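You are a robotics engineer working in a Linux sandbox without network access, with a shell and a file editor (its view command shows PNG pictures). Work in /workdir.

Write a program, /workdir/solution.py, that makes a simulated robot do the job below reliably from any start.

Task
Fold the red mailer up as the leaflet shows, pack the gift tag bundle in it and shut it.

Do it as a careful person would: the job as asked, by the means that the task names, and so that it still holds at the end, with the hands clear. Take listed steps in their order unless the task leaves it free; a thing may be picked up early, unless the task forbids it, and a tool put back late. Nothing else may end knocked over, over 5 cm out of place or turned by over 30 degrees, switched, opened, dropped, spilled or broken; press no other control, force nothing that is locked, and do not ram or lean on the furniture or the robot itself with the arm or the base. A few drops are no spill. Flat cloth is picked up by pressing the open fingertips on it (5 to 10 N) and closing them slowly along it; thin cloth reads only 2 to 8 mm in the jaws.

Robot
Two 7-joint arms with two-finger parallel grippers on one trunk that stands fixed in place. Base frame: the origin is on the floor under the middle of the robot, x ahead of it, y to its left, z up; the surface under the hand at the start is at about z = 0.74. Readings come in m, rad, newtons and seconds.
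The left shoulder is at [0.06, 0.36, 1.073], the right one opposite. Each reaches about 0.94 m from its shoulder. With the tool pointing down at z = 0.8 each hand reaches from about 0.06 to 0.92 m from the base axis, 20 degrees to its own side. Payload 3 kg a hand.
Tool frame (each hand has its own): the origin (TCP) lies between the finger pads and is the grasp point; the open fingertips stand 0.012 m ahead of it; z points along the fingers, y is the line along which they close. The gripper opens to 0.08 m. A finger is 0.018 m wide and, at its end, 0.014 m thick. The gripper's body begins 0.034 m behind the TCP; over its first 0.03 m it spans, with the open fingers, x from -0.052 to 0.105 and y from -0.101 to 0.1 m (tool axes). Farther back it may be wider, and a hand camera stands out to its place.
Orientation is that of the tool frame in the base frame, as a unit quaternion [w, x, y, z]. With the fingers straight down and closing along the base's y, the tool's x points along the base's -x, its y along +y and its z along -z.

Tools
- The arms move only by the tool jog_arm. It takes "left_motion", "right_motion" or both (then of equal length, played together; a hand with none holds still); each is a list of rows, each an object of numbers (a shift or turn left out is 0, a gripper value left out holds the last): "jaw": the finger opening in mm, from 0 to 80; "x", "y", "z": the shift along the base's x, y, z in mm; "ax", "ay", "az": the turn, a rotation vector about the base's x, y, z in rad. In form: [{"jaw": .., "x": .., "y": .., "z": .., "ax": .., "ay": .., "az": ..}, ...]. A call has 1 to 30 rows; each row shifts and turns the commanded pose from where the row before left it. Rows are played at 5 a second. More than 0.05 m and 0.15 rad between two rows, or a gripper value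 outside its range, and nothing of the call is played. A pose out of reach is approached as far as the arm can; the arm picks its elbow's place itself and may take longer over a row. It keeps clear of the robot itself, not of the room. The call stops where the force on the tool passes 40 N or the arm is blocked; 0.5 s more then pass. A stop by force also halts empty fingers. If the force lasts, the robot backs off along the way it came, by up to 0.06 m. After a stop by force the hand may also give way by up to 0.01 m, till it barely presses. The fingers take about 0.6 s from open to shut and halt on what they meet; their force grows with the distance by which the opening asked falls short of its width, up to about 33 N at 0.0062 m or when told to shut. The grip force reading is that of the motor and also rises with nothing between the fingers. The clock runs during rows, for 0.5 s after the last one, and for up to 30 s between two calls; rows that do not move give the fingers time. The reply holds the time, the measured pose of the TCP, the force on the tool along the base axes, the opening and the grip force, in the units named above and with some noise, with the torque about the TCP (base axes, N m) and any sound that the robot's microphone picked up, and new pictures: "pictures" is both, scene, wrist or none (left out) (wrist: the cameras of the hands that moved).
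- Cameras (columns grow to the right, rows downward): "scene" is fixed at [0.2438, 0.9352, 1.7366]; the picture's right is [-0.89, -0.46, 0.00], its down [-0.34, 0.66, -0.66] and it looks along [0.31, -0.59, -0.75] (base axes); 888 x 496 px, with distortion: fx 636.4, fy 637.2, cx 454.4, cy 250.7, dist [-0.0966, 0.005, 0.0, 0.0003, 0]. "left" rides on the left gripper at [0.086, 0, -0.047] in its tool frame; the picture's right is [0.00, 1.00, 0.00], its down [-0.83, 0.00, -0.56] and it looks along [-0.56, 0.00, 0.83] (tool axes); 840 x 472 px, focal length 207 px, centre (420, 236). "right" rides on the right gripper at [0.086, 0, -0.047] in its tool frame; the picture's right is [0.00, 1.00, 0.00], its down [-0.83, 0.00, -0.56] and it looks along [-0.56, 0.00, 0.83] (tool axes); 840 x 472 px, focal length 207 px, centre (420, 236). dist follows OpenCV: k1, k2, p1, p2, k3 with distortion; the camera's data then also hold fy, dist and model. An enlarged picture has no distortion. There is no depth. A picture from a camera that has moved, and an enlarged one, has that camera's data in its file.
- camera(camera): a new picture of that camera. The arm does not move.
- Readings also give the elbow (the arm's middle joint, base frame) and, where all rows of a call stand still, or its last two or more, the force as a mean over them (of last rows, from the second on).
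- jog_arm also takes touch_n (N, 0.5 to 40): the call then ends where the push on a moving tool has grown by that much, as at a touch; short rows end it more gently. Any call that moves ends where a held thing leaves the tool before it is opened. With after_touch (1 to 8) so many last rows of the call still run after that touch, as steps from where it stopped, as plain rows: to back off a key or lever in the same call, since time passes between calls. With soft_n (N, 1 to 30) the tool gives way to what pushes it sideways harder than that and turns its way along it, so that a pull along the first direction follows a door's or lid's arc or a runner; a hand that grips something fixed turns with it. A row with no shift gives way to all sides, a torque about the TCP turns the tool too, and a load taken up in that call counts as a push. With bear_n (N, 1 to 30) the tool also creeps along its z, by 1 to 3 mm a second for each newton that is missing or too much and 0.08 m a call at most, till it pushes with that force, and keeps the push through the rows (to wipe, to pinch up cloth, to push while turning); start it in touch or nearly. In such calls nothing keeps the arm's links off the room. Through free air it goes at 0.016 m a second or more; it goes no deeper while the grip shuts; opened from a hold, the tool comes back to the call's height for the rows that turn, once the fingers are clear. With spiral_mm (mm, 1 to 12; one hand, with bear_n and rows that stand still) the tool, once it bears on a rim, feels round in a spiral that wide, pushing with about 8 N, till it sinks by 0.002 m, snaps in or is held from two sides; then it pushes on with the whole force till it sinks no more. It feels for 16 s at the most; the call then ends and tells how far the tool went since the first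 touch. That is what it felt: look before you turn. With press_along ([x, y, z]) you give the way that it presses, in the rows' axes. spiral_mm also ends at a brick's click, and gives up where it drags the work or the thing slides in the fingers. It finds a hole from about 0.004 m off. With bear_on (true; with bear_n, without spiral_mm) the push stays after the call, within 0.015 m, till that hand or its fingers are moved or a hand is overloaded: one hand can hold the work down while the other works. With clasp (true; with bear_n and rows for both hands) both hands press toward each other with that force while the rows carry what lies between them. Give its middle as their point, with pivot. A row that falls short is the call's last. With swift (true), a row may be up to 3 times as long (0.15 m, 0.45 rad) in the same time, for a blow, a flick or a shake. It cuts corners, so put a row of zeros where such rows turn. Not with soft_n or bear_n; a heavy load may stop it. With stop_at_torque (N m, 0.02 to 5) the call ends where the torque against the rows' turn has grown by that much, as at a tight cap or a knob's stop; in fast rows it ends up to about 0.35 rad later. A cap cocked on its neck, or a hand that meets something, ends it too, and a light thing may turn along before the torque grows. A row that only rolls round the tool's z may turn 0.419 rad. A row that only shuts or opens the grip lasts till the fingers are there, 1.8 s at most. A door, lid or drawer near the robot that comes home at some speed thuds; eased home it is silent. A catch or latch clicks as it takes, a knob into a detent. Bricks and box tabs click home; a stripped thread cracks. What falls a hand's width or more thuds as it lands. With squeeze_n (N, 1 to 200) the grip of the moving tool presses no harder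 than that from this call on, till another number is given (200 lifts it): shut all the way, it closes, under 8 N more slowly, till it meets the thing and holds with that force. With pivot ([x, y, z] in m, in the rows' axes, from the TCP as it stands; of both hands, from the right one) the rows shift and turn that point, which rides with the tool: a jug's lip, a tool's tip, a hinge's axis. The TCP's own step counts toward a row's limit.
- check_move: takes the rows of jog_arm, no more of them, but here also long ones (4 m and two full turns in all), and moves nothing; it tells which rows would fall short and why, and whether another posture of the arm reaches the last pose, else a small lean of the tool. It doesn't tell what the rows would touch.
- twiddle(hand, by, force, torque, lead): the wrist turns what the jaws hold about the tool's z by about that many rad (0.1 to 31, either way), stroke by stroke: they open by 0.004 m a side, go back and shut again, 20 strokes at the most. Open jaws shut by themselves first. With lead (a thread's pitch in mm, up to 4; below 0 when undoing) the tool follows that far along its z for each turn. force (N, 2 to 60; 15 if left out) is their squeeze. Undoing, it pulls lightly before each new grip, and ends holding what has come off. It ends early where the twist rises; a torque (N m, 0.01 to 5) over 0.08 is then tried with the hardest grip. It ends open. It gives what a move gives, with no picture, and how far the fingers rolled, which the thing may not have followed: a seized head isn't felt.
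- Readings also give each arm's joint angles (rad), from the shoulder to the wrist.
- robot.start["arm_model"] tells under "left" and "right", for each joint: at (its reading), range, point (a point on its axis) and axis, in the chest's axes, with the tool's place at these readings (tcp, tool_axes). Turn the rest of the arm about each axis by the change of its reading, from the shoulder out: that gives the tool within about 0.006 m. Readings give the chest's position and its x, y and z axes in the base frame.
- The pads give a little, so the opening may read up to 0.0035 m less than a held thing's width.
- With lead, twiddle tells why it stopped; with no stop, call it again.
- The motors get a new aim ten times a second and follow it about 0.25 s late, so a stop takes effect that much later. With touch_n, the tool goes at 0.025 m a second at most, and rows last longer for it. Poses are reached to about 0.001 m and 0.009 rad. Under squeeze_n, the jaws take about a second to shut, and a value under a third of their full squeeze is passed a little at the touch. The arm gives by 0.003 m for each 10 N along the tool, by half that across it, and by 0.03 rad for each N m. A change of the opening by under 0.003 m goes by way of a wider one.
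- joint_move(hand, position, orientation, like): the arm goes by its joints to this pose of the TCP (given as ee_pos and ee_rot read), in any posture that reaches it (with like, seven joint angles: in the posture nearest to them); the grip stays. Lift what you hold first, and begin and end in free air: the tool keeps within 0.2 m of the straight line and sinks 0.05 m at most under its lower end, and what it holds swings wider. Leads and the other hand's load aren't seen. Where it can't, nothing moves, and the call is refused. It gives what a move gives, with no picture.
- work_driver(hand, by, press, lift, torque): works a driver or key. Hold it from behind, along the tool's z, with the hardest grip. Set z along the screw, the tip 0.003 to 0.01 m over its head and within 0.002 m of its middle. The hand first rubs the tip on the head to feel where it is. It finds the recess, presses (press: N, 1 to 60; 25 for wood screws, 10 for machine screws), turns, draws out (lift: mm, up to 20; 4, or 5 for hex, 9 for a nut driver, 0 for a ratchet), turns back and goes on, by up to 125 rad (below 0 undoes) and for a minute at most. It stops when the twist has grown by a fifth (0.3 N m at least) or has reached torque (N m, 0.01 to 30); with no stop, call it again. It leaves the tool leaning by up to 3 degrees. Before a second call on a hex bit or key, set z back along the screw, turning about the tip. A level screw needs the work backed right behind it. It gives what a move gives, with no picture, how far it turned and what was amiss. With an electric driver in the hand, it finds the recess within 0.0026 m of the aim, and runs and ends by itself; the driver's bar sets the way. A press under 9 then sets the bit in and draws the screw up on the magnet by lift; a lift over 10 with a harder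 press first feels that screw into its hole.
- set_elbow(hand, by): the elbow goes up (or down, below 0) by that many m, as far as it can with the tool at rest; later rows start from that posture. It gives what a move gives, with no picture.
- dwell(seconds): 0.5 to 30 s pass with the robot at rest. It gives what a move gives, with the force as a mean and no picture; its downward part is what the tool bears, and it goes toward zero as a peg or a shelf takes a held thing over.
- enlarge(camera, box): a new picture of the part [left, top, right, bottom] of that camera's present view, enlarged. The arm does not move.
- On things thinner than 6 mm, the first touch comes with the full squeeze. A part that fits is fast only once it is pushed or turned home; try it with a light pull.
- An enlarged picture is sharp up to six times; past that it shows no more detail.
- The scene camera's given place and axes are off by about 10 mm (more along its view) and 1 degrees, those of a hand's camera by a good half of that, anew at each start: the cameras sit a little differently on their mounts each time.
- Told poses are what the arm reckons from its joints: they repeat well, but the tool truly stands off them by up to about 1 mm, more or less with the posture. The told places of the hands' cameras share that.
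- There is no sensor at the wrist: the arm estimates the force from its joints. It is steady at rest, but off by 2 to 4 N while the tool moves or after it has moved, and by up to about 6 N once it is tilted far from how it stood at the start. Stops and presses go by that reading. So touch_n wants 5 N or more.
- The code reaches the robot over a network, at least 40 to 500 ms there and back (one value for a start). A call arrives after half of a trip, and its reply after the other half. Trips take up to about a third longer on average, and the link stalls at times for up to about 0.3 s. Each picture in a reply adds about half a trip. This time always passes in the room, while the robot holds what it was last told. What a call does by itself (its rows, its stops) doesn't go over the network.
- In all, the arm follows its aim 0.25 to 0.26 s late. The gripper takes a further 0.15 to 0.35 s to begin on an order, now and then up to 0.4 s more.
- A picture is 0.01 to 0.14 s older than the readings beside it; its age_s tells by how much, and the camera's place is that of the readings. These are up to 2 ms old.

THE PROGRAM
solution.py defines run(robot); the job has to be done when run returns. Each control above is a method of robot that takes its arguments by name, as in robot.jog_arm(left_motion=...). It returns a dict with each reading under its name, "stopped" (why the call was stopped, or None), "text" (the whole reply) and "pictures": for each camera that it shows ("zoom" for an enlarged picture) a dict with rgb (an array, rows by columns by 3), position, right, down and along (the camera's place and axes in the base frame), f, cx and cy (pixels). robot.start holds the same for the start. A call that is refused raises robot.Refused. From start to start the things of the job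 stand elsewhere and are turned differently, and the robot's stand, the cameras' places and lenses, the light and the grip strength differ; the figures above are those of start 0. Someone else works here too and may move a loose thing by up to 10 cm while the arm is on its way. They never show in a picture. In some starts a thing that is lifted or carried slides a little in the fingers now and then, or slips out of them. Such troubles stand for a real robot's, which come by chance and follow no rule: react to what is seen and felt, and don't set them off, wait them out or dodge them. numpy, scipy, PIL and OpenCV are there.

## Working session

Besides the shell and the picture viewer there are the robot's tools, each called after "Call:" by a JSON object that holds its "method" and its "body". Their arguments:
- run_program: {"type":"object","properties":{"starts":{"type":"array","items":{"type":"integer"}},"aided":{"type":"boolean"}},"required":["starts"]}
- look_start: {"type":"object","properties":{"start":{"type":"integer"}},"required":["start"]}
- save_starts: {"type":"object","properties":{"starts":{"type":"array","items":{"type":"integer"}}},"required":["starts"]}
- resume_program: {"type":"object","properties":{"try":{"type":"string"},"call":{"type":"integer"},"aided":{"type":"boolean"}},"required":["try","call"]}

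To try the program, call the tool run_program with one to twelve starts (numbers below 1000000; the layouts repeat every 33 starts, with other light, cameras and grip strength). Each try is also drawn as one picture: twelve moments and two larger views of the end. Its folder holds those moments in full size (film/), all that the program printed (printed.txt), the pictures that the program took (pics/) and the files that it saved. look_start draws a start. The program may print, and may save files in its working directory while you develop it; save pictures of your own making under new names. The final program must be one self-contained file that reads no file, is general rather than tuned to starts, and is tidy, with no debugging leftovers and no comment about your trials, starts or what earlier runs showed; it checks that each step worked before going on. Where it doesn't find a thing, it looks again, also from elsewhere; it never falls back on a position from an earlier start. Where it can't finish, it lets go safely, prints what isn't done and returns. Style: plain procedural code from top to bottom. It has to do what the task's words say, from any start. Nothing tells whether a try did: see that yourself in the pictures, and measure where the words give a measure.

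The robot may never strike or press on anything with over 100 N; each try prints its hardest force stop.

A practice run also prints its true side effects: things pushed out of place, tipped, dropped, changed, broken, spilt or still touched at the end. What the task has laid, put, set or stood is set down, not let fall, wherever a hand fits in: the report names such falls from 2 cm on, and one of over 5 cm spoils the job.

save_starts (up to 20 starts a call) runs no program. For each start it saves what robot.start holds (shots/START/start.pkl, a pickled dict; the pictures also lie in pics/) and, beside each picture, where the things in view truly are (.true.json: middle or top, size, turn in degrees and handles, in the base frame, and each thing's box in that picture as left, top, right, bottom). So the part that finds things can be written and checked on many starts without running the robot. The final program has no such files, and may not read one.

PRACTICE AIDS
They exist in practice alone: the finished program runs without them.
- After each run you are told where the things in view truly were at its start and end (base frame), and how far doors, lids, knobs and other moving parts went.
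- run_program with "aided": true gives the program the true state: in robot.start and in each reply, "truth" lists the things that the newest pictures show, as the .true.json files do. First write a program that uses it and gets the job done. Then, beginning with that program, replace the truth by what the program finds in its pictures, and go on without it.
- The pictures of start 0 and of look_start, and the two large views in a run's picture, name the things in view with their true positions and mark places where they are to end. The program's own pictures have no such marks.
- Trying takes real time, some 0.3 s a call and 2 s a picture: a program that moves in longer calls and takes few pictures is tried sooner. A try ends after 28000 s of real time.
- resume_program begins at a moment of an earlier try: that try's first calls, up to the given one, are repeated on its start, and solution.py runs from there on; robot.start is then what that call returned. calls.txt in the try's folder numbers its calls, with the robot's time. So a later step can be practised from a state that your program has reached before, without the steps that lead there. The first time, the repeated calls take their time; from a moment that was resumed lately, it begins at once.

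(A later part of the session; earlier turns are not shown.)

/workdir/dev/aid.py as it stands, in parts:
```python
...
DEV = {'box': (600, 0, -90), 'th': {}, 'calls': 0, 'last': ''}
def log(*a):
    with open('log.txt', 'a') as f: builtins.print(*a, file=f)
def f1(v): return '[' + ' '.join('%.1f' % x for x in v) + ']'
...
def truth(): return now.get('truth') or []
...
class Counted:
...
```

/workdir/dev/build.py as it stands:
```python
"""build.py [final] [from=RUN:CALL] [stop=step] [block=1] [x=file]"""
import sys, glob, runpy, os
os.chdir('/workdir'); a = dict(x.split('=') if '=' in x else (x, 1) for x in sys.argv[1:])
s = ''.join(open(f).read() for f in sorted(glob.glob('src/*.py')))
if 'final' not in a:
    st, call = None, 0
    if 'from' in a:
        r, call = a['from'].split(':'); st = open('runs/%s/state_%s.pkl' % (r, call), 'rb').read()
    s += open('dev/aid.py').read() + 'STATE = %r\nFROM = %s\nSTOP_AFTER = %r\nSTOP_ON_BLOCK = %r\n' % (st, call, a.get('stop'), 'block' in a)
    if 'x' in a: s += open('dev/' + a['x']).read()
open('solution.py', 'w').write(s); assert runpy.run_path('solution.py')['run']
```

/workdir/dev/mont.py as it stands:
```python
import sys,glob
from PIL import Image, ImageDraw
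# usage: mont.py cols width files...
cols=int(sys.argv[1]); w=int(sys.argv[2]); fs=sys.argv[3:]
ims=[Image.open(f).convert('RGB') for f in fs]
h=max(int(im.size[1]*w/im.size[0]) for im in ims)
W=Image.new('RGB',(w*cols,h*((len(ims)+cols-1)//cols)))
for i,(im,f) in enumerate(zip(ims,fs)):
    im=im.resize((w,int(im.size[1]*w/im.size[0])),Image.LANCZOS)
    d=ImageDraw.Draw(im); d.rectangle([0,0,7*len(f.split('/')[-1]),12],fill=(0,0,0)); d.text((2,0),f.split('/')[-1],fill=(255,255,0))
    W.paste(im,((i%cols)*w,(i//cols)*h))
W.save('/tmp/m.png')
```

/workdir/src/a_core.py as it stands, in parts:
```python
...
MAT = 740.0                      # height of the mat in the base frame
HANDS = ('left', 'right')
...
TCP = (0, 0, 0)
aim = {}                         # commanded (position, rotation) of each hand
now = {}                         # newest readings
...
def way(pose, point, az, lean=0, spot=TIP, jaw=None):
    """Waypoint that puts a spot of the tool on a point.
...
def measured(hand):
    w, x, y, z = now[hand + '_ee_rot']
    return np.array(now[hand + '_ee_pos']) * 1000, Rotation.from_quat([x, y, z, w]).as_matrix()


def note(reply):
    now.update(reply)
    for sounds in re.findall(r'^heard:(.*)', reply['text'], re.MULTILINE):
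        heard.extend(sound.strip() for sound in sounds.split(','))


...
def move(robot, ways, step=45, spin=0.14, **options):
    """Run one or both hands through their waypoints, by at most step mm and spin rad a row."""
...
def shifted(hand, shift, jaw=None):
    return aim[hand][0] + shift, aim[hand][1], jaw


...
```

```bash
cd /workdir && for k in 3 8; do echo == $k; grep '^\*' runs/050_start$k/log.txt | cut -c1-200;  grep -B8 STOPPED runs/050_start$k/log.txt | cut -c1-200; done
```

```text
== 3
* survey edge 446.7 mount [3.1 -2.2 1.2 -0.0 -0.9 0.3] #9 t=14 [590.0 -23.0 -93.9] sh0.99 err[0.0 0.0 -0.1]  | 
* bundle #11 [802.3 -223.9 -57.1] true [798 -225 751 -57]
* bundle #13 [801.0 -226.9 -57.3] true [798 -225 751 -57]
* bundle #27 [504.0 -269.0 0.0] true [503 -270 751 1]
* seen #30 t=52 [590.1 -22.8 -94.0] sh0.99 err[0.2 -0.1 -0.0]  | 
* STOPPED stopped in row 4 (right hand): the force on the tool passed its limit at 40 N (the reading [0.38 0.81 -0.03 1.74 0.04 0.59 0.33] [0.12 0.51 0.20 2.40 -0.37 0.27 0.67]
* BLOCKED slide_blank
* seen #42 t=75 [590.4 -22.9 -93.9] sh0.99 err[0.2 -0.4 -0.1]  | 
* seen #61 t=106 [510.7 109.7 -89.3] sh1.00 err[-0.3 0.3 0.3]  | rfe=1
* seen #74 t=147 [511.6 110.5 -89.3] sh0.88 err[0.5 -0.6 0.3] front=89 | fwa=89 lfe=-28 rfe=-28
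* seen #84 t=178 [547.5 151.1 24.3] sh0.86 err[-0.5 0.2 0.7] front=89 | fwa=89 rfe=-28
* seen #103 t=233 [551.9 143.4 25.3] sh0.75 err[-1.0 0.0 0.7] front=90 back=87 lid=-12 flap=1 | bwa=86 fwa=89 l=-10 lbe=-9 rbe=-9 rfe=-28 tf=-1
* seen #113 t=261 [638.3 15.1 -90.5] sh0.72 err[0.1 -0.3 0.5] front=90 back=87 lid=-15 flap=4 | lbe=-8 lfe=-28 rbe=-8 rfe=-28
* seen #128 t=301 [638.7 14.2 -91.2] sh0.78 err[0.2 0.3 0.2] front=90 back=83 lid=-14 flap=4 fe+=70 be+=72 | lbe=-8 lfe=-28 rbe=77 rfe=83
* seen #143 t=343 [638.5 14.4 -91.4] sh0.81 err[0.4 -0.5 0.4] front=91 back=84 lid=-14 flap=4 fe+=71 be+=77 fe-=70 be-=72 | lbe=77 lfe=82 rbe=77 rfe=83
* BLOCKED close_side
  move_bundle:14 #19 t=34 R[252.6 -66.1 19.4] f[0 1 -1] w48.6 |  [0 0 1] y-0 t0
  move_bundle:15 #20 t=35 R[252.4 -65.9 9.1] f[0 2 2] w48.6 |  [0 0 1] y-0 t0
  move_bundle:16 #21 t=37 R[252.3 -65.7 7.7] f[1 1 0] |  [0 0 1] y-0 t0
  move_bundle:17 #22 t=38 R[252.1 -66.6 109.2] f[1 -1 -3] |  [0 0 1] y-0 t0
* bundle #27 [504.0 -269.0 0.0] true [503 -270 751 1]
* seen #30 t=52 [590.1 -22.8 -94.0] sh0.99 err[0.2 -0.1 -0.0]  | 
  slide_blank:10 #32 t=56 L[-159.2 73.4 8.3] f[-1 -1 1] w0.0 R[160.2 -73.1 8.1] f[-1 -1 1] w0.0 |  [0 -0 1] y-0 t0
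  slide_blank:11 #33 t=58 L[-159.3 73.7 -0.2] f[-2 -2 1] w0.0 R[160.8 -73.1 0.5] f[-2 -1 0] |  [0 -0 1] y-0 t0
* STOPPED stopped in row 4 (right hand): the force on the tool passed its limit at 40 N (the reading [0.38 0.81 -0.03 1.74 0.04 0.59 0.33] [0.12 0.51 0.20 2.40 -0.37 0.27 0.67]
== 8
* survey edge 495.5 mount [3.0 2.7 2.5 0.1 -0.2 0.6] #9 t=16 [618.5 -23.6 -124.2] sh0.94 err[-1.3 0.9 -0.8]  | 
* bundle #11 [720.8 -183.1 34.4] true [721 -182 753 35]
* bundle #13 [721.9 -182.5 32.7] true [721 -182 753 35]
* bundle #27 [556.0 -270.0 0.0] true [557 -269 751 1]
* seen #30 t=47 [618.4 -23.6 -124.2] sh1.00 err[-1.4 1.0 -0.8]  | 
* STOPPED stopped in row 4 (right hand): the force on the tool passed its limit at 40 N (the reading [0.32 0.73 0.02 1.90 -0.03 0.51 0.36] [-0.36 0.74 0.59 2.09 -0.82 0.54 0.84]
* BLOCKED slide_blank
* seen #42 t=67 [618.2 -23.1 -124.2] sh1.00 err[-1.1 1.5 -0.8]  | 
* seen #65 t=102 [592.0 81.9 -89.6] sh0.99 err[-1.1 1.0 -0.4]  | 
* seen #80 t=123 [553.7 85.1 -89.7] sh1.00 err[-0.9 1.3 -0.3]  | 
* seen #93 t=161 [554.8 85.3 -89.5] sh0.87 err[-0.7 1.2 -0.5] front=91 | fwa=90 lfe=-34 rfe=-34
* seen #103 t=188 [593.5 124.7 25.3] sh0.87 err[1.9 0.6 -0.3] front=90 | fwa=90
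* seen #122 t=239 [599.8 116.9 26.7] sh0.77 err[1.5 0.4 -0.7] front=90 back=88 lid=-14 flap=2 | bwa=87 l=-12 lbe=-12 lfe=-34 rbe=-12
* seen #132 t=264 [639.7 15.4 -89.6] sh0.73 err[-0.6 1.3 -0.4] front=91 back=86 lid=-16 flap=4 | lbe=-12 lfe=-34 rbe=-12 rfe=-34
* seen #147 t=301 [637.8 15.0 -89.3] sh0.79 err[-0.9 2.3 -0.7] front=91 back=83 lid=-15 flap=5 fe+=70 be+=71 | lbe=-11 lfe=-34 rbe=76 rfe=80
* seen #162 t=339 [637.6 15.6 -88.9] sh0.87 err[-0.4 1.4 -0.1] front=92 back=84 lid=-15 flap=5 fe+=71 be+=73 fe-=70 be-=72 | lbe=76 lfe=83 rbe=76 rfe=80
* STOPPED stopped in row 3 (left hand): the held thing left the tool; the commanded pose is now the  [0.58 0.71 -0.14 1.88 0.17 0.56 0.36] [0.60 0.65 -0.12 1.98 1.27 0.59 -2.19]
  move_bundle:14 #19 t=32 R[237.5 86.5 21.5] f[0 -1 0] w48.6 |  [-1 1 1] y-1 t0
  move_bundle:15 #20 t=33 R[237.9 86.6 9.5] f[0 -0 0] w48.6 |  [-1 1 1] y-1 t0
  move_bundle:16 #21 t=34 R[237.9 86.5 9.5] f[0 -0 1] |  [-1 1 1] y-1 t0
  move_bundle:17 #22 t=35 R[237.9 86.0 111.0] f[0 1 -1] |  [-1 1 1] y-1 t0
* bundle #27 [556.0 -270.0 0.0] true [557 -269 751 1]
* seen #30 t=47 [618.4 -23.6 -124.2] sh1.00 err[-1.4 1.0 -0.8]  | 
  slide_blank:10 #32 t=51 L[-161.5 -78.8 8.3] f[-0 2 1] w0.0 R[161.4 79.3 8.1] f[1 0 -0] w0.0 |  [-1 1 1] y-1 t0
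  slide_blank:11 #33 t=52 L[-161.4 -79.0 0.1] f[-1 1 1] w0.0 R[161.9 79.7 0.1] f[-1 0 -0] |  [-1 1 1] y-1 t0
* STOPPED stopped in row 4 (right hand): the force on the tool passed its limit at 40 N (the reading [0.32 0.73 0.02 1.90 -0.03 0.51 0.36] [-0.36 0.74 0.59 2.09 -0.82 0.54 0.84]
--
  roll_side_wall:16 #170 t=357 L[-289.5 -4.3 110.5] f[1 1 3] w0.0 R[52.1 -52.8 27.5] f[0 -1 7] w1.8 | bwa=77 fwa=90 l=-11 lbe=75 lfe=83 lowa=23 rbe=76 rfe=80 [-4 2 1] y-0 t0
  roll_side_wall:17 #171 t=358 L[-195.5 -4.3 18.1] f[-0 2 2] w0.0 R[52.1 -52.9 27.5] f[-1 -0 7] w1.8 | bwa=77 fwa=90 lbe=75 lfe=83 lowa=23 rbe=76 rfe=80 [-4 1 1] y-0 t0
  roll_side_wall:18 #172 t=367 L[-78.4 -11.2 50.1] f[-2 4 3] R[52.5 -53.0 27.6] f[0 -0 7] w1.8 | bwa=78 fwa=90 lbe=98 lfe=90 liwa=36 lowa=90 lwat=63 rbe=76 rfe=80 [-3 2 1] y-0 t0
  roll_side_wall:18 #173 t=368 L[-77.5 -11.1 35.4] f[-0 -0 2] R[52.5 -53.0 27.6] f[1 0 6] w1.8 | bwa=78 fwa=90 lbe=94 lfe=90 liwa=66 lowa=90 lwat=56 rbe=76 rfe=80 [-3 1 1] y-0 t0
  roll_side_wall:21 #174 t=369 L[-71.8 -11.4 33.8] f[-4 1 4] R[53.0 -52.9 27.6] f[2 0 6] w1.8 | bwa=78 fwa=90 lbe=95 lfe=90 liwa=67 lowa=90 lwat=57 rbe=76 rfe=80 [-2 2 1] y-0 t0
  roll_side_wall:21 #175 t=370 L[-71.8 -10.4 26.4] f[-4 0 6] R[53.1 -52.9 27.6] f[2 0 7] w1.8 | bwa=78 fwa=90 lbe=94 lfe=92 liwa=78 lowa=90 lwat=55 rbe=76 rfe=80 [-2 2 1] y-0 t0
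  roll_side_wall:21 #176 t=372 L[-73.4 -11.0 18.1] f[-5 1 4] R[53.9 -53.0 27.5] f[5 -1 7] w1.8 | bwa=79 fwa=90 lbe=93 lfe=90 liwa=93 lowa=90 lwat=52 rbe=76 rfe=80 [-2 2 1] y-1 t0
  roll_side_wall:21 #177 t=373 L[-75.1 -10.4 17.1] f[-2 -1 -1] R[55.2 -52.6 27.7] f[2 0 0] w1.8 | bwa=79 fwa=90 lbe=92 lfe=90 liwa=102 lowa=90 lwat=50 rbe=76 rfe=80 [-0 2 1] y-1 t0
* STOPPED stopped in row 3 (left hand): the held thing left the tool; the commanded pose is now the  [0.58 0.71 -0.14 1.88 0.17 0.56 0.36] [0.60 0.65 -0.12 1.98 1.27 0.59 -2.19]
```

```bash
cd /workdir && grep -l click runs/*/log.txt | tr '\n' ' '; sed -n 30,36p runs/050_start3/calls.txt | cut -c1-400; ls runs/050_start32/pics | tail -16 | tr '\n' ' '; ls runs/050_start32/film; grep -n "def slide_blank" -A32 dev/old/c_steps.py
```

```text
runs/038_start15/log.txt runs/040_start15/log.txt 30 52.0 s jog_arm
31 54.7 s jog_arm
32 56.3 s jog_arm
33 58.0 s jog_arm
34 59.7 s jog_arm
35 61.3 s jog_arm
36 63.0 s jog_arm
121_right.json 121_right.png 138_right.json 138_right.png 150_right.json 150_right.png 152_right.json 152_right.png 154_right.json 154_right.png 156_right.json 156_right.png 159_right.json 159_right.png 161_right.json 161_right.png 00_0s.png
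01_18s.png
02_37s.png
03_62s.png
04_82s.png
05_99s.png
06_119s.png
07_141s.png
08_168s.png
09_212s.png
10_254s.png
11_298s.png
40:def slide_blank(robot, box, goal, table):
41-    """One stroke toward a goal pose, with the flat blank caged between two fingertips.
42-
43-    The tips sit just over the mat in opposite corners between an ear and a side wall.
44-    """
45-    need = wrap(goal[2] - box[2])
46-    strokes = []
47-    for su, sv in ((1, 1), (1, -1), (-1, 1), (-1, -1)):
48-        bearing = wrap(box[2] + np.degrees(np.arctan2(sv * 66, su * 146)) - 90)
49-        if abs(bearing) <= 72:
50-            twist = np.clip(need, -70 - bearing, 70 - bearing)
51-            strokes.append((round(abs(need - twist)), abs(bearing), twist, su, sv))
52-    short, _, twist, su, sv = min(strokes)
53-    level = dict.fromkeys(HANDS, 0.0)
54-
55-    def tips(pose, gap, z=0):
56-        cos, sin = abs(np.cos(np.radians(pose[2]))), abs(np.sin(np.radians(pose[2])))
57-        u, v = 133.5 + gap + 9 * cos + 13.5 * sin, 51.5 + gap + 9 * sin + 13.5 * cos
58-        return {hand: way(pose, (side * su * u, side * sv * v, level[hand] + z), 180 - pose[2], jaw=0)
59-                for hand, side in zip(HANDS, (1, -1))}
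60-
61-    def run_through(stations, **options):
62-        return move(robot, {hand: [station[hand] for station in stations] for hand in HANDS}, **options)
63-
64-    def heights():
65-        return np.array([measured(hand)[0][2] - 12 - MAT for hand in HANDS])
66-
67-    def hover(pose, gap):
68-        if not run_through([tips(pose, gap, 0)], step=6):
69-            return False
70-        for hand, height in zip(HANDS, heights() - floor):
71-            level[hand] += 0.7 - height + 0.3 * (height < 0.15)
72-        log('  hover', heights() - floor, f1(level.values())) #dev
```

```bash
cd /workdir && sed -n 72,100p dev/old/c_steps.py; python dev/mont.py 2 640 runs/050_start32/film/10_254s.png runs/050_start32/pics/138_right.png runs/050_start32/pics/121_right.png runs/050_start32/pics/150_right.png; grep -B22 -A3 -m1 click runs/040_start15/log.txt | cut -c1-210; grep -B3 -A3 click runs/038_start15/log.txt | cut -c1-200
```

```text
        log('  hover', heights() - floor, f1(level.values())) #dev
        return True
    travel(robot, tips(box, 12))
    run_through([tips(box, 12, 30), tips(box, 12, 8)])
    run_through([tips(box, 12, 2), tips(box, 12, -1.5)], step=3)
    say('touch', box) #dev
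    floor = heights()
    level.update(zip(HANDS, floor + 1.5))
    middle = np.array([table['edge'] + 160, goal[1], box[2] + twist / 2])
    end = np.array([*(middle if short else goal)[:2], box[2] + twist])
    course = [np.array(box), middle, np.array([*middle[:2], end[2]]), end] if abs(twist) > 10 else [np.array(box), end]
    stations = [(box, gap) for gap in (12, 9, 5, 1.5)]
    for start, stop in zip(course, course[1:]):
        count = int((np.linalg.norm((stop - start)[:2]) + 2.8 * abs(stop[2] - start[2])) // 30) + 1
        stations += [(pose, 1.5) for pose in np.linspace(start, stop, count + 1)[1:]]
    for pose, gap in stations:
        if max(floor) > 1.5 or not hover(pose, gap):
            break
        box = tuple(pose)
    say('slid', box) #dev
    run_through([tips(box, 3, 3), tips(box, 8, 10)])
    lift_off(robot, *HANDS)
    return box


def pinch_front_wall(robot, hand, box, u, az, lean=0, height=37):
    def at(z, jaw, v=-54):
        return way(box, (u, v, z), az, lean, spot=TCP, jaw=jaw)
    travel(robot, {hand: at(0, 50, -75)})
  hem #195 t=342 L[-53.9 -54.4 26.9] f[-1 -0 16] w1.8 R[70.2 -12.1 32.1] f[0 2 0] | bwa=86 fwa=90 l=-4 lfe=90 liwa=91 lowa=89 lwat=88 rbe=90 rfe=90 riwa=23 rowa=90 rwat=102 [-1.3 -0.7 1.0] y0 t0
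  hem #196 t=343 L[-53.9 -54.4 26.9] f[-1 0 16] w1.8 R[70.0 -12.6 23.5] f[1 1 1] | bwa=86 fwa=90 l=-4 lfe=90 liwa=91 lowa=89 lwat=88 rbe=90 rfe=90 riwa=33 rowa=90 rwat=103 [-1.3 -0.7 1.0] y0 t0
  hem #197 t=344 L[-53.9 -54.4 26.9] f[-1 1 15] w1.8 R[71.8 -11.9 16.6] f[-1 1 0] | bwa=86 fwa=90 l=-4 lfe=90 liwa=91 lowa=89 lwat=88 rbe=90 rfe=90 riwa=43 rowa=90 rwat=103 [-1.3 -0.7 1.0] y0 t0
  hem #198 t=346 L[-53.9 -54.4 26.9] f[-1 1 15] w1.8 R[74.0 -12.6 11.3] f[-0 2 0] | bwa=86 fwa=90 l=-4 lfe=90 liwa=91 lowa=89 lwat=88 rbe=90 rfe=90 riwa=52 rowa=90 rwat=102 [-1.3 -0.7 1.0] y0 t0
  hem #199 t=347 L[-53.8 -54.2 26.9] f[-1 1 14] w1.8 R[77.4 -12.2 12.6] f[-1 -0 -0] | bwa=86 fwa=90 l=-4 lfe=90 liwa=91 lowa=89 lwat=88 rbe=89 rfe=90 riwa=61 rowa=90 rwat=101 [-1.3 -0.7 1.0] y0 t0
  hem #200 t=348 L[-52.9 -54.4 26.9] f[0 1 15] w1.8 R[80.1 -12.3 13.2] f[-4 2 -1] | bwa=86 fwa=90 l=-4 lfe=90 liwa=91 lowa=89 lwat=88 rbe=89 rfe=89 riwa=87 rowa=89 rwat=83 [-0.3 -0.7 1.0] y0 t0
  hem #201 t=350 L[-52.4 -54.1 27.0] f[-0 1 13] w1.8 R[84.0 -11.3 14.1] f[1 -1 -0] w5.9 | bwa=86 fwa=89 l=-4 lfe=90 liwa=91 lowa=89 lwat=88 rbe=90 rfe=90 riwa=104 rowa=90 rwat=76 [-0.3 0.3 1.0] y0 t0
loose #203 t=352 L[-52.9 -54.2 26.9] f[-0 -0 8] w1.8 R[83.6 -11.5 14.2] f[1 1 -1] | bwa=86 fwa=90 l=-4 lfe=90 liwa=91 lowa=89 lwat=88 rbe=89 rfe=90 riwa=96 rowa=90 rwat=83 [-0.3 0.3 1.0] y0 t0
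   > heard: click, click
down #205 t=355 L[-52.9 -54.1 26.9] f[-0 1 7] w1.8 R[83.3 -11.8 5.5] f[-1 3 8] | bwa=86 fwa=90 lfe=90 liwa=91 lowa=89 lwat=88 rbe=89 rfe=90 riwa=91 rowa=89 rwat=89 [-0.3 0.3 1.0] y0 t0
light #206 t=357 L[-52.9 -54.2 26.9] f[-0 0 8] w1.8 R[83.2 -11.9 5.5] f[-1 2 8] w6.3 | bwa=86 fwa=90 lfe=90 liwa=91 lowa=89 lwat=88 rbe=90 rfe=90 riwa=91 rowa=90 rwat=90 [-0.3 0.3 1.0] y0 t0
up #210 t=363 L[-53.6 -55.7 63.6] f[-1 -1 1] R[83.1 -12.2 99.2] f[1 1 -1] | fwa=90 l=-4 lfe=90 liwa=91 lowa=89 lwat=88 rbe=89 rfe=90 riwa=91 rowa=90 rwat=90 [-0.3 -0.7 1.0] y0 t0
      None None
down #160 t=290 L[-84.2 -12.1 5.8] f[-1 -1 23] w6.3 R[54.8 3.3 168.9] f[0 -0 -0] | bwa=92 fwa=90 l=4 lfe=90 liwa=95 lowa=90 lwat=86 rbe=77 rfe=82 [-0.1 0.0 1.0] y0 t0
      None None
   > heard: click, click
down #161 t=291 L[-84.1 -12.1 5.6] f[-1 -2 28] w6.3 R[54.9 3.2 168.9] f[0 -1 -1] | bwa=92 fwa=90 l=3 lfe=90 liwa=92 lowa=90 lwat=88 rbe=77 rfe=82 [-0.1 0.0 2.0] y0 t1
      None None
shut #162 t=293 L[-84.1 -12.1 5.6] f[-1 -2 28] w6.3 R[54.7 3.1 169.1] f[0 -1 -1] | bwa=92 fwa=90 l=3 lfe=90 liwa=92 lowa=90 lwat=89 rbe=77 rfe=82 [-0.1 0.0 2.0] y0 t1
```

View /tmp/m.png

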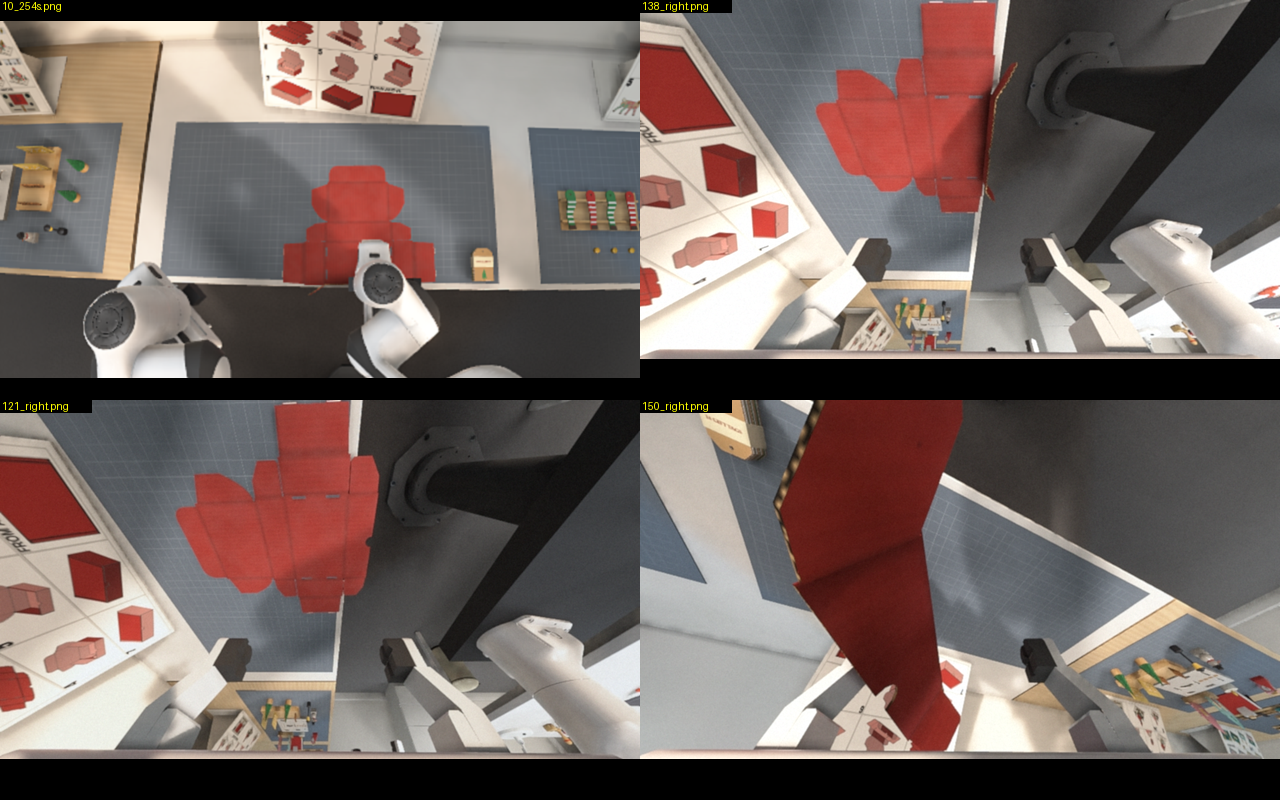

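```bash
cd /workdir && grep -h "pinch_front_wall:5" runs/050*/log.txt | grep -o "#[0-9]* \|[LR]\[[^]]*\] f\[[^]]*\] w[0-9.]*" | paste -sd' ' | fold -w 200
cat >> dev/aid.py <<'EOF'
def begin(robot, call, box):
    robot = Counted(robot); DEV.update(calls=call, box=box); note(robot.start); aim.update({h: measured(h) for h in HANDS}); return robot
def true_box():
    m = [t for t in truth() if t['name'] == 'red mailer'][0]; return (m['centre'][0] * 1000, m['centre'][1] * 1000, m['yaw'])
EOF
cat > dev/x4.py <<'EOF'
def run(robot):
    robot = begin(robot, 32, (590.1, -22.8, -94.0)); base = {h: aim[h] for h in HANDS}
    for jaw in (0, 1, 0):
        n = 0
        for i in range(14):
            d = np.array([-(i % 4) * 1.3, (i // 4) * 0.7, 0]); 
            def w(h, z): return (np.array([*(base[h][0] + d * [1 if h == 'right' else -1, -1 if h == 'right' else 1, 1])[:2], MAT + 12 + z]), base[h][1], jaw)
            try:
                move(robot, {h: [w(h, 5)] for h in HANDS})
                move(robot, {h: [w(h, 2), w(h, -1.5)] for h in HANDS}, step=3)
            except Blocked:
                n += 1; log('*', jaw, i, now['text'][:400] if n == 1 else '')
        log('* jaw', jaw, 'stops', n)
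EOF
python dev/build.py x=x4.py
```

```text
#131  R[21.3 -54.8 27.5] f[-0 -1 2] w1.7 #160  R[22.3 -53.7 29.8] f[1 1 -0] w1.7 #171  L[-51.9 -54.5 26.8] f[-1 -1 1] w1.8 #186  R[53.2 -53.9 27.5] f[-1 -1 2] w1.8 #201  R[52.2 -53.4 25.7] f[-2 -1 1] 
w1.8 #77  R[22.4 -54.3 27.6] f[0 1 0] w1.7 #106  R[21.3 -52.9 28.7] f[-0 1 1] w1.7 #116  L[-53.0 -53.2 25.5] f[-0 -0 3] w2.0 #131  R[52.9 -53.7 27.2] f[-1 -1 -0] w2.0 #146  R[51.9 -52.8 26.8] f[1 -1 -
0] w2.0 #111  R[22.0 -53.1 28.1] f[1 -0 0] w1.6 #96  R[22.1 -53.6 28.4] f[-1 -1 0] w1.8 #125  R[23.3 -54.5 28.4] f[1 0 1] w1.8 #135  L[-52.6 -53.1 26.7] f[0 2 6] w1.8 #150  R[52.3 -52.9 28.2] f[2 -1 1
] w1.8 #165  R[52.1 -52.5 27.4] f[1 -1 1] w1.8
```

Call:
{"method": "resume_program", "body": {"try": "050_start3", "call": 32, "aided": true}}

```text
start 3: the program ran to its end; ended at 153 s after 84 calls; force stops 6, the hardest at 40 N; side effects: none; picture: runs/051_start3/film.png
truly, at the start (base frame, m): red mailer middle [0.59, -0.023, 0.741], turned -94.0 degrees; gift tag bundle middle [0.798, -0.225, 0.751], turned -57.0 degrees; red mailer inside top [0.594, -0.023, 0.742], turned -94.0 degrees; red mailer left inner wall middle [0.6, 0.142, 0.741], turned to 0.0 degrees (shut 90.0, open 0.0); red mailer left wall top middle [0.599, 0.115, 0.741], turned to 0.0 degrees (shut 90.0, open 0.0); red mailer left front ear middle [0.52, 0.088, 0.741], turned to -0.0 degrees (shut 90.0, open 0.0); red mailer left outer wall middle [0.597, 0.088, 0.741], turned to -0.0 degrees (shut 90.0, open 0.0); red mailer left back ear middle [0.674, 0.079, 0.741], turned to 0.0 degrees (shut 90.0, open 0.0); red mailer front wall middle [0.512, -0.018, 0.741], turned to 0.0 degrees (shut 90.0, open 0.0); red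 mailer right inner wall middle [0.58, -0.188, 0.741], turned to 0.0 degrees (shut 90.0, open 0.0); red mailer right front ear middle [0.507, -0.125, 0.741], turned to -0.0 degrees (shut 90.0, open 0.0); red mailer right wall top middle [0.582, -0.161, 0.741], turned to 0.0 degrees (shut 90.0, open 0.0); red mailer left lid wing middle [0.754, 0.063, 0.741], turned to 0.0 degrees (shut 90.0, open 0.0); red mailer right outer wall middle [0.583, -0.134, 0.741], turned to -0.0 degrees (shut 90.0, open 0.0); red mailer back wall middle [0.669, -0.028, 0.741], turned to -0.0 degrees (shut 90.0, open 0.0); red mailer right back ear middle [0.66, -0.134, 0.741], turned to 0.0 degrees (shut 90.0, open 0.0)
truly, at the end (base frame, m): red mailer middle [0.59, -0.023, 0.741], turned -94.0 degrees; gift tag bundle middle [0.503, -0.27, 0.751], turned 1.0 degrees; red mailer inside top [0.594, -0.023, 0.742], turned -94.0 degrees; red mailer left back ear middle [0.674, 0.079, 0.741], turned to 0.0 degrees (shut 90.0, open 0.0); red mailer right front ear middle [0.507, -0.125, 0.741], turned to -0.0 degrees (shut 90.0, open 0.0); red mailer right inner wall middle [0.58, -0.188, 0.741], turned to 0.0 degrees (shut 90.0, open 0.0); red mailer left inner wall middle [0.6, 0.142, 0.741], turned to 0.0 degrees (shut 90.0, open 0.0); red mailer right wall top middle [0.582, -0.161, 0.741], turned to 0.0 degrees (shut 90.0, open 0.0); red mailer left wall top middle [0.599, 0.115, 0.741], turned to 0.0 degrees (shut 90.0, open 0.0); red mailer left outer wall middle [0.597, 0.088, 0.741], turned to -0.0 degrees (shut 90.0, open 0.0); red mailer right outer wall middle [0.583, -0.134, 0.741], turned to -0.0 degrees (shut 90.0, open 0.0); red mailer left lid wing middle [0.754, 0.063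, 0.741], turned to 0.0 degrees (shut 90.0, open 0.0); red mailer back wall middle [0.669, -0.028, 0.741], turned to -0.0 degrees (shut 90.0, open 0.0); red mailer right back ear middle [0.66, -0.134, 0.741], turned to 0.0 degrees (shut 90.0, open 0.0); red mailer left front ear middle [0.52, 0.088, 0.741], turned to -0.0 degrees (shut 90.0, open 0.0); red mailer front wall middle [0.512, -0.018, 0.741], turned to 0.0 degrees (shut 90.0, open 0.0)
truly, parts that move: red mailer left inner wall turns from 90 (shut) to 0 (open) degrees: 0 at the start, 0 to 0 on the way, 0 at the end; red mailer left wall top turns from 90 (shut) to 0 (open) degrees: 0 at the start, 0 to 0 on the way, 0 at the end; red mailer left front ear turns from 90 (shut) to 0 (open) degrees: -0 at the start, -0 to -0 on the way, -0 at the end; red mailer left outer wall turns from 90 (shut) to 0 (open) degrees: -0 at the start, -0 to -0 on the way, -0 at the end; red mailer left back ear turns from 90 (shut) to 0 (open) degrees: 0 at the start, 0 to 0 on the way, 0 at the end; red mailer front wall turns from 90 (shut) to 0 (open) degrees: 0 at the start, 0 to 0 on the way, 0 at the end; red mailer right inner wall turns from 90 (shut) to 0 (open) degrees: 0 at the start, 0 to 0 on the way, 0 at the end; red mailer right front ear turns from 90 (shut) to 0 (open) degrees: -0 at the start, -0 to -0 on the way, -0 at the end
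```

```bash
cd /workdir; d=$(ls -d runs/*|tail -1); grep -v "^  run" $d/log.txt | cut -c1-420 | head -30; grep -B2 -A1 STOPPED $d/log.txt | cut -c1-150 | head -30; sed -n 1,8p $d/log.txt | cut -c1-150
```

```text
* jaw 0 stops 0
* STOPPED stopped in row 3 (right hand): the force on the tool passed its limit at 40 N (the reading [0.38 0.81 -0.03 1.74 0.04 0.59 0.33] [0.13 0.50 0.19 2.40 -0.36 0.27 0.65]
* 1 1 t: 92.8
left_ee_pos: [0.6762, 0.1311, 0.7525]
left_ee_rot: [0.0, 0.0, 1.0, -0.001]
left_wrist_force: [1.4, -0.3, 2.3]
left_wrist_torque: [0.02, 0.16, -0.02]
left_width: 0.0
left_grip_force: 17.7
left_joint angles: [0.38, 0.81, -0.026, 1.738, 0.038, 0.593, 0.332]
left_elbow: [0.326, 0.256, 1.231]
right_ee_pos: [0.5053, -0.1776, 0.7525]
right_ee_rot: [-0.002, 0.002, 1.0, 0.0]
right_wrist_force: [0.6
* STOPPED stopped in row 3 (right hand): the force on the tool passed its limit at 40 N (the reading [0.38 0.81 -0.03 1.73 0.04 0.60 0.33] [0.14 0.50 0.19 2.41 -0.36 0.26 0.66]
* 1 3 
* STOPPED stopped in row 3 (right hand): the force on the tool passed its limit at 40 N (the reading [0.38 0.81 -0.03 1.75 0.04 0.59 0.33] [0.14 0.51 0.19 2.40 -0.36 0.26 0.65]
* 1 4 
* STOPPED stopped in row 3 (right hand): the force on the tool passed its limit at 40 N (the reading [0.38 0.81 -0.02 1.74 0.04 0.59 0.33] [0.14 0.50 0.18 2.40 -0.35 0.26 0.65]
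* 1 9 
* STOPPED stopped in row 3 (right hand): the force on the tool passed its limit at 40 N (the reading [0.38 0.81 -0.02 1.75 0.04 0.59 0.33] [0.14 0.50 0.18 2.40 -0.35 0.26 0.64]
* 1 12 
* jaw 1 stops 5
* STOPPED stopped in row 3 (right hand): the force on the tool passed its limit at 40 N (the reading [0.38 0.81 -0.02 1.74 0.03 0.59 0.33] [0.15 0.50 0.18 2.40 -0.34 0.26 0.64]
* 0 9 t: 143.7
left_ee_pos: [0.6757, 0.1324, 0.7528]
left_ee_rot: [0.0, 0.0, 1.0, -0.001]
left_wrist_force: [0.8, 1.5, 0.1]
left_wrist_torque: [-0.15, 0.13, 0.1]
left_width: 0.0
  run:8 #63 t=92 L[-159.1 74.4 3.5] f[-2 2 1] w0.0 R[160.7 -74.3 3.1] f[-0 -0 -1] w0.0 |  [0 -0 1] y0 t0
  run:9 #64 t=93 L[-159.5 75.2 0.5] f[0 1 2] w0.0 R[160.3 -73.8 0.5] f[0 1 0] |  [0 -0 1] y0 t0
* STOPPED stopped in row 3 (right hand): the force on the tool passed its limit at 40 N (the reading [0.38 0.81 -0.03 1.74 0.04 0.59 0.33] [0.13 0.50 
* 1 1 t: 92.8
--
  run:8 #67 t=96 L[-159.4 77.2 4.8] f[-1 1 1] w0.0 R[161.2 -77.0 5.0] f[0 -1 0] |  [0 -0 1] y0 t0
  run:9 #68 t=98 L[-159.1 76.9 -0.3] f[1 0 1] w0.0 R[161.2 -77.4 0.2] f[-1 -1 1] |  [0 -0 1] y0 t0
* STOPPED stopped in row 3 (right hand): the force on the tool passed its limit at 40 N (the reading [0.38 0.81 -0.03 1.73 0.04 0.60 0.33] [0.14 0.50 
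* 1 3 
  run:8 #69 t=98 L[-160.7 73.2 4.7] f[-0 0 -1] w0.0 R[161.1 -73.1 4.6] f[-1 -0 1] |  [0 -0 1] y0 t0
  run:9 #70 t=100 L[-160.6 73.2 -0.2] f[-1 -0 0] w0.0 R[160.9 -73.5 0.2] f[-1 -2 5] |  [0 -0 1] y0 t0
* STOPPED stopped in row 3 (right hand): the force on the tool passed its limit at 40 N (the reading [0.38 0.81 -0.03 1.75 0.04 0.59 0.33] [0.14 0.51 
* 1 4 
--
  run:8 #79 t=110 L[-160.8 74.8 4.6] f[-0 0 -1] w0.0 R[162.2 -73.9 4.2] f[-1 -0 1] |  [0 -0 1] y0 t0
  run:9 #80 t=111 L[-160.5 75.0 -0.4] f[-1 -0 1] w0.0 R[162.3 -74.2 0.2] f[-0 -1 2] |  [0 -0 1] y0 t0
* STOPPED stopped in row 3 (right hand): the force on the tool passed its limit at 40 N (the reading [0.38 0.81 -0.02 1.74 0.04 0.59 0.33] [0.14 0.50 
* 1 9 
--
  run:8 #85 t=117 L[-161.7 72.8 5.0] f[-0 1 -0] w0.0 R[162.6 -72.9 4.3] f[-1 -1 -1] |  [0 -0 1] y0 t0
  run:9 #86 t=118 L[-161.6 73.4 -0.1] f[-1 0 0] w0.0 R[162.3 -72.4 0.3] f[-1 -1 -0] |  [0 -0 1] y0 t0
* STOPPED stopped in row 3 (right hand): the force on the tool passed its limit at 40 N (the reading [0.38 0.81 -0.02 1.75 0.04 0.59 0.33] [0.14 0.50 
* 1 12 
--
  run:8 #107 t=142 L[-160.9 74.8 3.6] f[0 -0 -1] w0.0 R[162.3 -74.7 3.1] f[-0 2 -2] |  [0 -0 1] y0 t0
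  run:9 #108 t=144 L[-160.8 74.6 0.8] f[-2 1 0] w0.0 R[162.6 -75.2 0.2] f[1 1 -1] |  [0 -0 1] y0 t0
* STOPPED stopped in row 3 (right hand): the force on the tool passed its limit at 40 N (the reading [0.38 0.81 -0.02 1.74 0.03 0.59 0.33] [0.15 0.50 
* 0 9 t: 143.7
  run:8 #33 t=57 L[-159.3 73.3 4.9] f[-2 -1 1] w0.0 R[160.5 -72.9 4.2] f[-2 -0 -0] w0.0 |  [0 -0 1] y0 t0
  run:9 #34 t=58 L[-159.3 73.2 -0.2] f[-2 -1 4] w0.0 R[160.4 -72.8 0.2] f[-2 -2 4] w0.0 |  [0 -0 1] y0 t0
  run:8 #35 t=60 L[-159.6 75.0 4.8] f[0 0 0] w0.0 R[159.8 -74.2 4.1] f[-2 -1 -2] w0.0 |  [0 -0 1] y0 t0
  run:9 #36 t=61 L[-159.3 74.9 -0.3] f[-0 -1 4] w0.0 R[160.0 -73.8 0.3] f[-1 -3 2] w0.0 |  [0 -0 1] y0 t0
  run:8 #37 t=62 L[-158.8 75.8 4.9] f[-0 1 -1] w0.0 R[160.0 -75.3 4.7] f[-2 -1 -3] w0.0 |  [0 -0 1] y0 t0
  run:9 #38 t=63 L[-159.0 75.8 -0.5] f[-1 -2 5] w0.0 R[160.4 -75.6 0.3] f[-1 -2 3] w0.0 |  [0 -0 1] y0 t0
  run:8 #39 t=64 L[-159.4 77.5 4.4] f[-1 -1 -0] w0.0 R[160.6 -76.7 4.2] f[-2 0 -0] w0.0 |  [0 -0 1] y0 t0
  run:9 #40 t=65 L[-159.7 77.5 -0.1] f[-1 1 4] w0.0 R[160.5 -76.7 0.3] f[-0 -1 4] w0.0 |  [0 -0 1] y0 t0
```

```bash
cd /workdir && cat > dev/x5.py <<'EOF'
def run(robot):
    robot = begin(robot, 112, (647, 101.5, 25)); box = DEV['box']
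    note(robot.camera(camera='right')); note(robot.enlarge(camera='right', box=[350, 200, 490, 340]))
    move(robot, {'right': [shifted('right', [0, 0, -1], 20)] + [shifted('right', [0, 0, -1], 30)] * 2})
    note(robot.camera(camera='right')); note(robot.enlarge(camera='right', box=[330, 200, 510, 380]))
    move(robot, {'right': [shifted('right', [0, 0, 0], 30)] * 5})
    move(robot, {'right': [shifted('right', [0, 0, -6], 30)] * 2})
    move(robot, {'right': [shifted('right', [0, 0, -6], 30)] * 2})
    note(robot.enlarge(camera='right', box=[330, 200, 510, 380]))
    move(robot, {'right': [shifted('right', [0, 0, 0], 8)] * 3})
    move(robot, {'right': [shifted('right', [0, 0, 0], 30)] * 3})
    note(robot.enlarge(camera='right', box=[330, 200, 510, 380]))
EOF
python dev/build.py x=x5.py
```

```text
(no output)
```

Call:
{"method": "resume_program", "body": {"try": "050_start32", "call": 112, "aided": true}}

```text
start 32: the program ran to its end; ended at 275 s after 12 calls; force stops 0; side effects: none; picture: runs/052_start32/film.png
truly, at the start (base frame, m): red mailer middle [0.707, 0.117, 0.741], turned 25.0 degrees; gift tag bundle middle [0.839, -0.082, 0.751], turned 45.0 degrees; red mailer inside top [0.706, 0.121, 0.742], turned 25.0 degrees; red mailer left lid wing middle [0.554, 0.22, 0.741], turned to 0.0 degrees (shut 90.0, open 0.0); red mailer tuck flap middle [0.61, 0.326, 0.741], turned to -0.0 degrees (shut 90.0, open 0.0); red mailer left back ear middle [0.578, 0.142, 0.741], turned to 0.0 degrees (shut 90.0, open 0.0); red mailer lid middle [0.642, 0.258, 0.741], turned to -0.0 degrees (shut 90.0, open 0.0); red mailer back wall middle [0.674, 0.188, 0.741], turned to -0.0 degrees (shut 90.0, open 0.0); red mailer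 left front ear middle [0.643, 0.002, 0.741], turned to -0.0 degrees (shut 90.0, open 0.0); red mailer left inner wall middle [0.558, 0.047, 0.741], turned to -0.0 degrees (shut 90.0, open 0.0); red mailer left wall top middle [0.582, 0.059, 0.741], turned to -0.0 degrees (shut 90.0, open 0.0); red mailer left outer wall middle [0.607, 0.07, 0.741], turned to -0.0 degrees (shut 90.0, open 0.0); red mailer right lid wing middle [0.728, 0.301, 0.741], turned to 0.0 degrees (shut 90.0, open 0.0); reindeer hind leg middle [0.752, -0.49, 0.754], turned -90.0 degrees
truly, at the end (base frame, m): red mailer middle [0.648, 0.104, 0.741], turned 24.0 degrees; gift tag bundle middle [0.608, -0.245, 0.751], turned 0.0 degrees; red mailer inside top [0.646, 0.108, 0.742], turned 24.0 degrees; red mailer front wall middle [0.671, 0.053, 0.766], turned to 84.7 degrees (shut 90.0, open 0.0); red mailer right front ear middle [0.77, 0.085, 0.763], turned to -31.9 degrees (shut 90.0, open 0.0); red mailer right outer wall middle [0.749, 0.15, 0.741], turned to 0.1 degrees (shut 90.0, open 0.0); red mailer left front ear middle [0.582, 0.0, 0.763], turned to -31.9 degrees (shut 90.0, open 0.0); red mailer right wall top middle [0.774, 0.161, 0.741], turned to 0.1 degrees (shut 90.0, open 0.0); red mailer back wall middle [0.615, 0.176, 0.741], turned to -0.2 degrees (shut 90.0, open 0.0); red mailer left outer wall middle [0.547, 0.058, 0.741], turned to 0.1 degrees (shut 90.0, open 0.0); red mailer right inner wall middle [0.798, 0.172, 0.741], turned to 0.0 degrees (shut 90.0, open 0.0); red mailer right back ear middle [0.713, 0.218, 0.741], turned to 0.2 degrees (shut 90.0, open 0.0); red mailer left wall top middle [0.522, 0.047, 0.741], turned to 0.3 degrees (shut 90.0, open 0.0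); red mailer left back ear middle [0.519, 0.13, 0.741], turned to 0.4 degrees (shut 90.0, open 0.0); red mailer left inner wall middle [0.497, 0.036, 0.742], turned to 0.3 degrees (shut 90.0, open 0.0); red mailer lid middle [0.583, 0.246, 0.741], turned to 0.1 degrees (shut 90.0, open 0.0)
truly, parts that move: red mailer left lid wing turns from 90 (shut) to 0 (open) degrees: 0 at the start, 0 to 0 on the way, 0 at the end; red mailer tuck flap turns from 90 (shut) to 0 (open) degrees: -0 at the start, -0 to -0 on the way, 0 at the end; red mailer left back ear turns from 90 (shut) to 0 (open) degrees: 0 at the start, 0 to 1.1 on the way, 0.4 at the end; red mailer lid turns from 90 (shut) to 0 (open) degrees: -0 at the start, -0 to 0.2 on the way, 0.1 at the end; red mailer back wall turns from 90 (shut) to 0 (open) degrees: -0 at the start, -0.2 to 0.3 on the way, -0.2 at the end; red mailer left front ear turns from 90 (shut) to 0 (open) degrees: -0 at the start, -66 to -0 on the way, -31.9 at the end; red mailer left inner wall turns from 90 (shut) to 0 (open) degrees: -0 at the start, -1.1 to 0.3 on the way, 0.3 at the end; red mailer left wall top turns from 90 (shut) to 0 (open) degrees: -0 at the start, -1.4 to 0.3 on the way, 0.3 at the end
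```

```bash
cd /workdir; d=$(ls -d runs/*|tail -1); cut -c1-200 $d/log.txt; python dev/mont.py 2 640 $(ls $d/pics/*zoom*.png | tail -4)
```

```text
  run:3 #115 t=263 R[22.9 -54.2 28.0] f[-0 0 3] | fwa=94 lfe=-32 rfe=-32 [0 10 1] y-1 t0
  run:5 #118 t=266 R[22.9 -54.2 28.0] f[-0 0 3] | fwa=94 lfe=-32 rfe=-32 [0 10 1] y-1 t0
  run:6 #119 t=268 R[23.3 -52.8 27.8] f[-5 1 13] | fwa=96 lfe=-32 rfe=-32 [0 10 1] y-1 t0
  run:7 #120 t=269 R[24.2 -50.5 27.3] f[-9 3 21] | fwa=100 lfe=-32 rfe=-32 [1 10 1] y-1 t0
  run:9 #122 t=272 R[22.2 -54.2 15.5] f[-1 -1 0] | fwa=85 lfe=-32 rfe=-32 [2 2 1] y-1 t0
  run:10 #123 t=274 R[22.3 -54.2 15.7] f[-1 -1 0] | fwa=85 lfe=-32 rfe=-32 [2 2 1] y-1 t0
```

View /tmp/m.png

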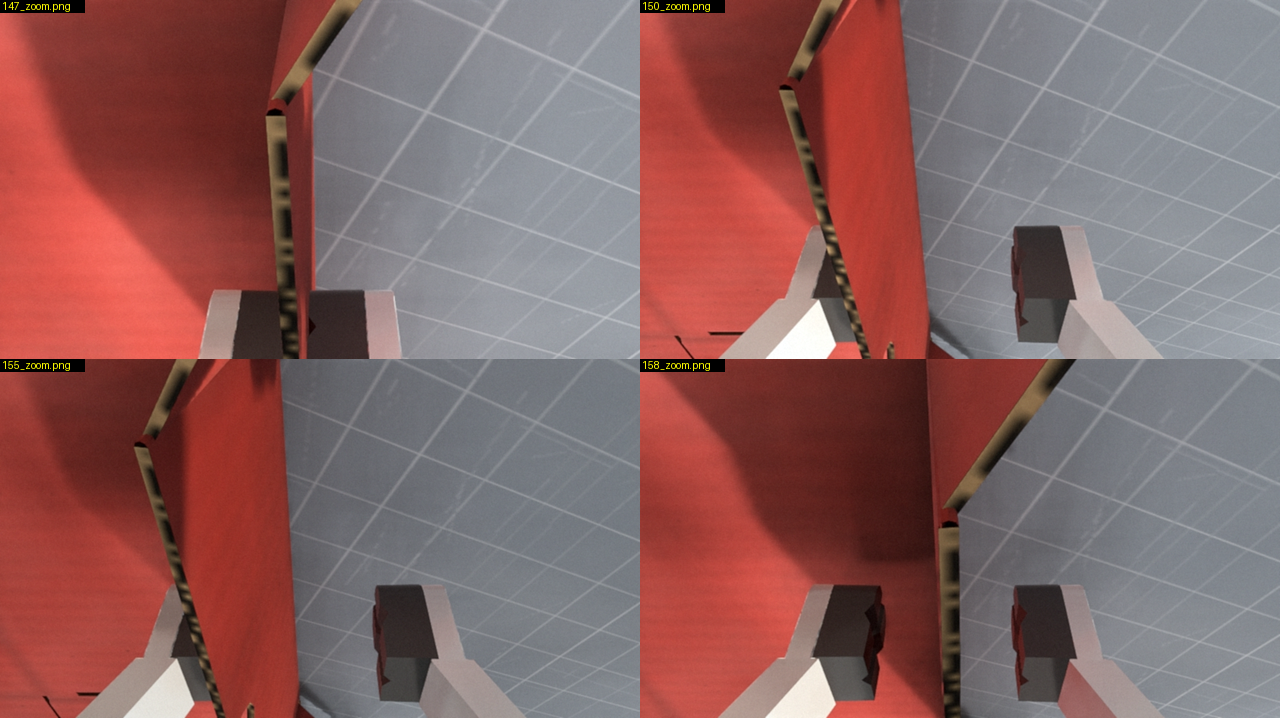

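```bash
cd /workdir && cat > dev/x5.py <<'EOF'
def run(robot):
    robot = begin(robot, 112, (647, 101.5, 25)); box = DEV['box']; rng = np.random.default_rng(1)
    def free():
        move(robot, {'right': [shifted('right', [0, 0, -6], 30), shifted('right', [0, 0, -12], 30)] + [shifted('right', [0, 0, -12], 8)] * 3 + [shifted('right', [0, 0, -12], 30)] * 3})
    move(robot, {'right': [shifted('right', [0, 0, -1], 30)] * 3}); free()
    for name, u, h, jaw, n in (('A', 22, 40, 0, 16), ('D', 22, 40, 0.5, 12), ('B', 42, 32, 0, 20), ('E', 42, 40, 0, 12)):
        stuck = 0; ws = []
        for i in range(n):
            b = true_box(); e = rng.normal(0, 0.7, 3); g = (647 + rng.normal(0, 8), 101 + rng.normal(0, 8), 25 + 12 * (-1) ** i)
            at = lambda b, z, j=None: way(b, (u + e[0], -54 + e[1], z + e[2] / 2), 0, 0, TCP, j)
            move(robot, {'right': [at(b, h, 25), at(b, h, 12), at(b, h, jaw), at(b, h, jaw), at(b, h, jaw)]})
            ws.append(1000 * now['right_width'])
            move(robot, {'right': [at(g, h + 1)]}, step=20); b0 = true_box()
            move(robot, {'right': [shifted('right', [0, 0, -1], 20)] + [shifted('right', [0, 0, -1], 30)] * 2}); b1 = true_box()
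            if np.hypot(b1[0] - b0[0], b1[1] - b0[1]) > 5: stuck += 1; log('* stuck', name, i); free()
        log('*', name, 'stuck', stuck, 'of', n, f1(ws), 'lag', f1(np.subtract(b0, g)))
EOF
python dev/build.py x=x5.py
```

```text
(no output)
```

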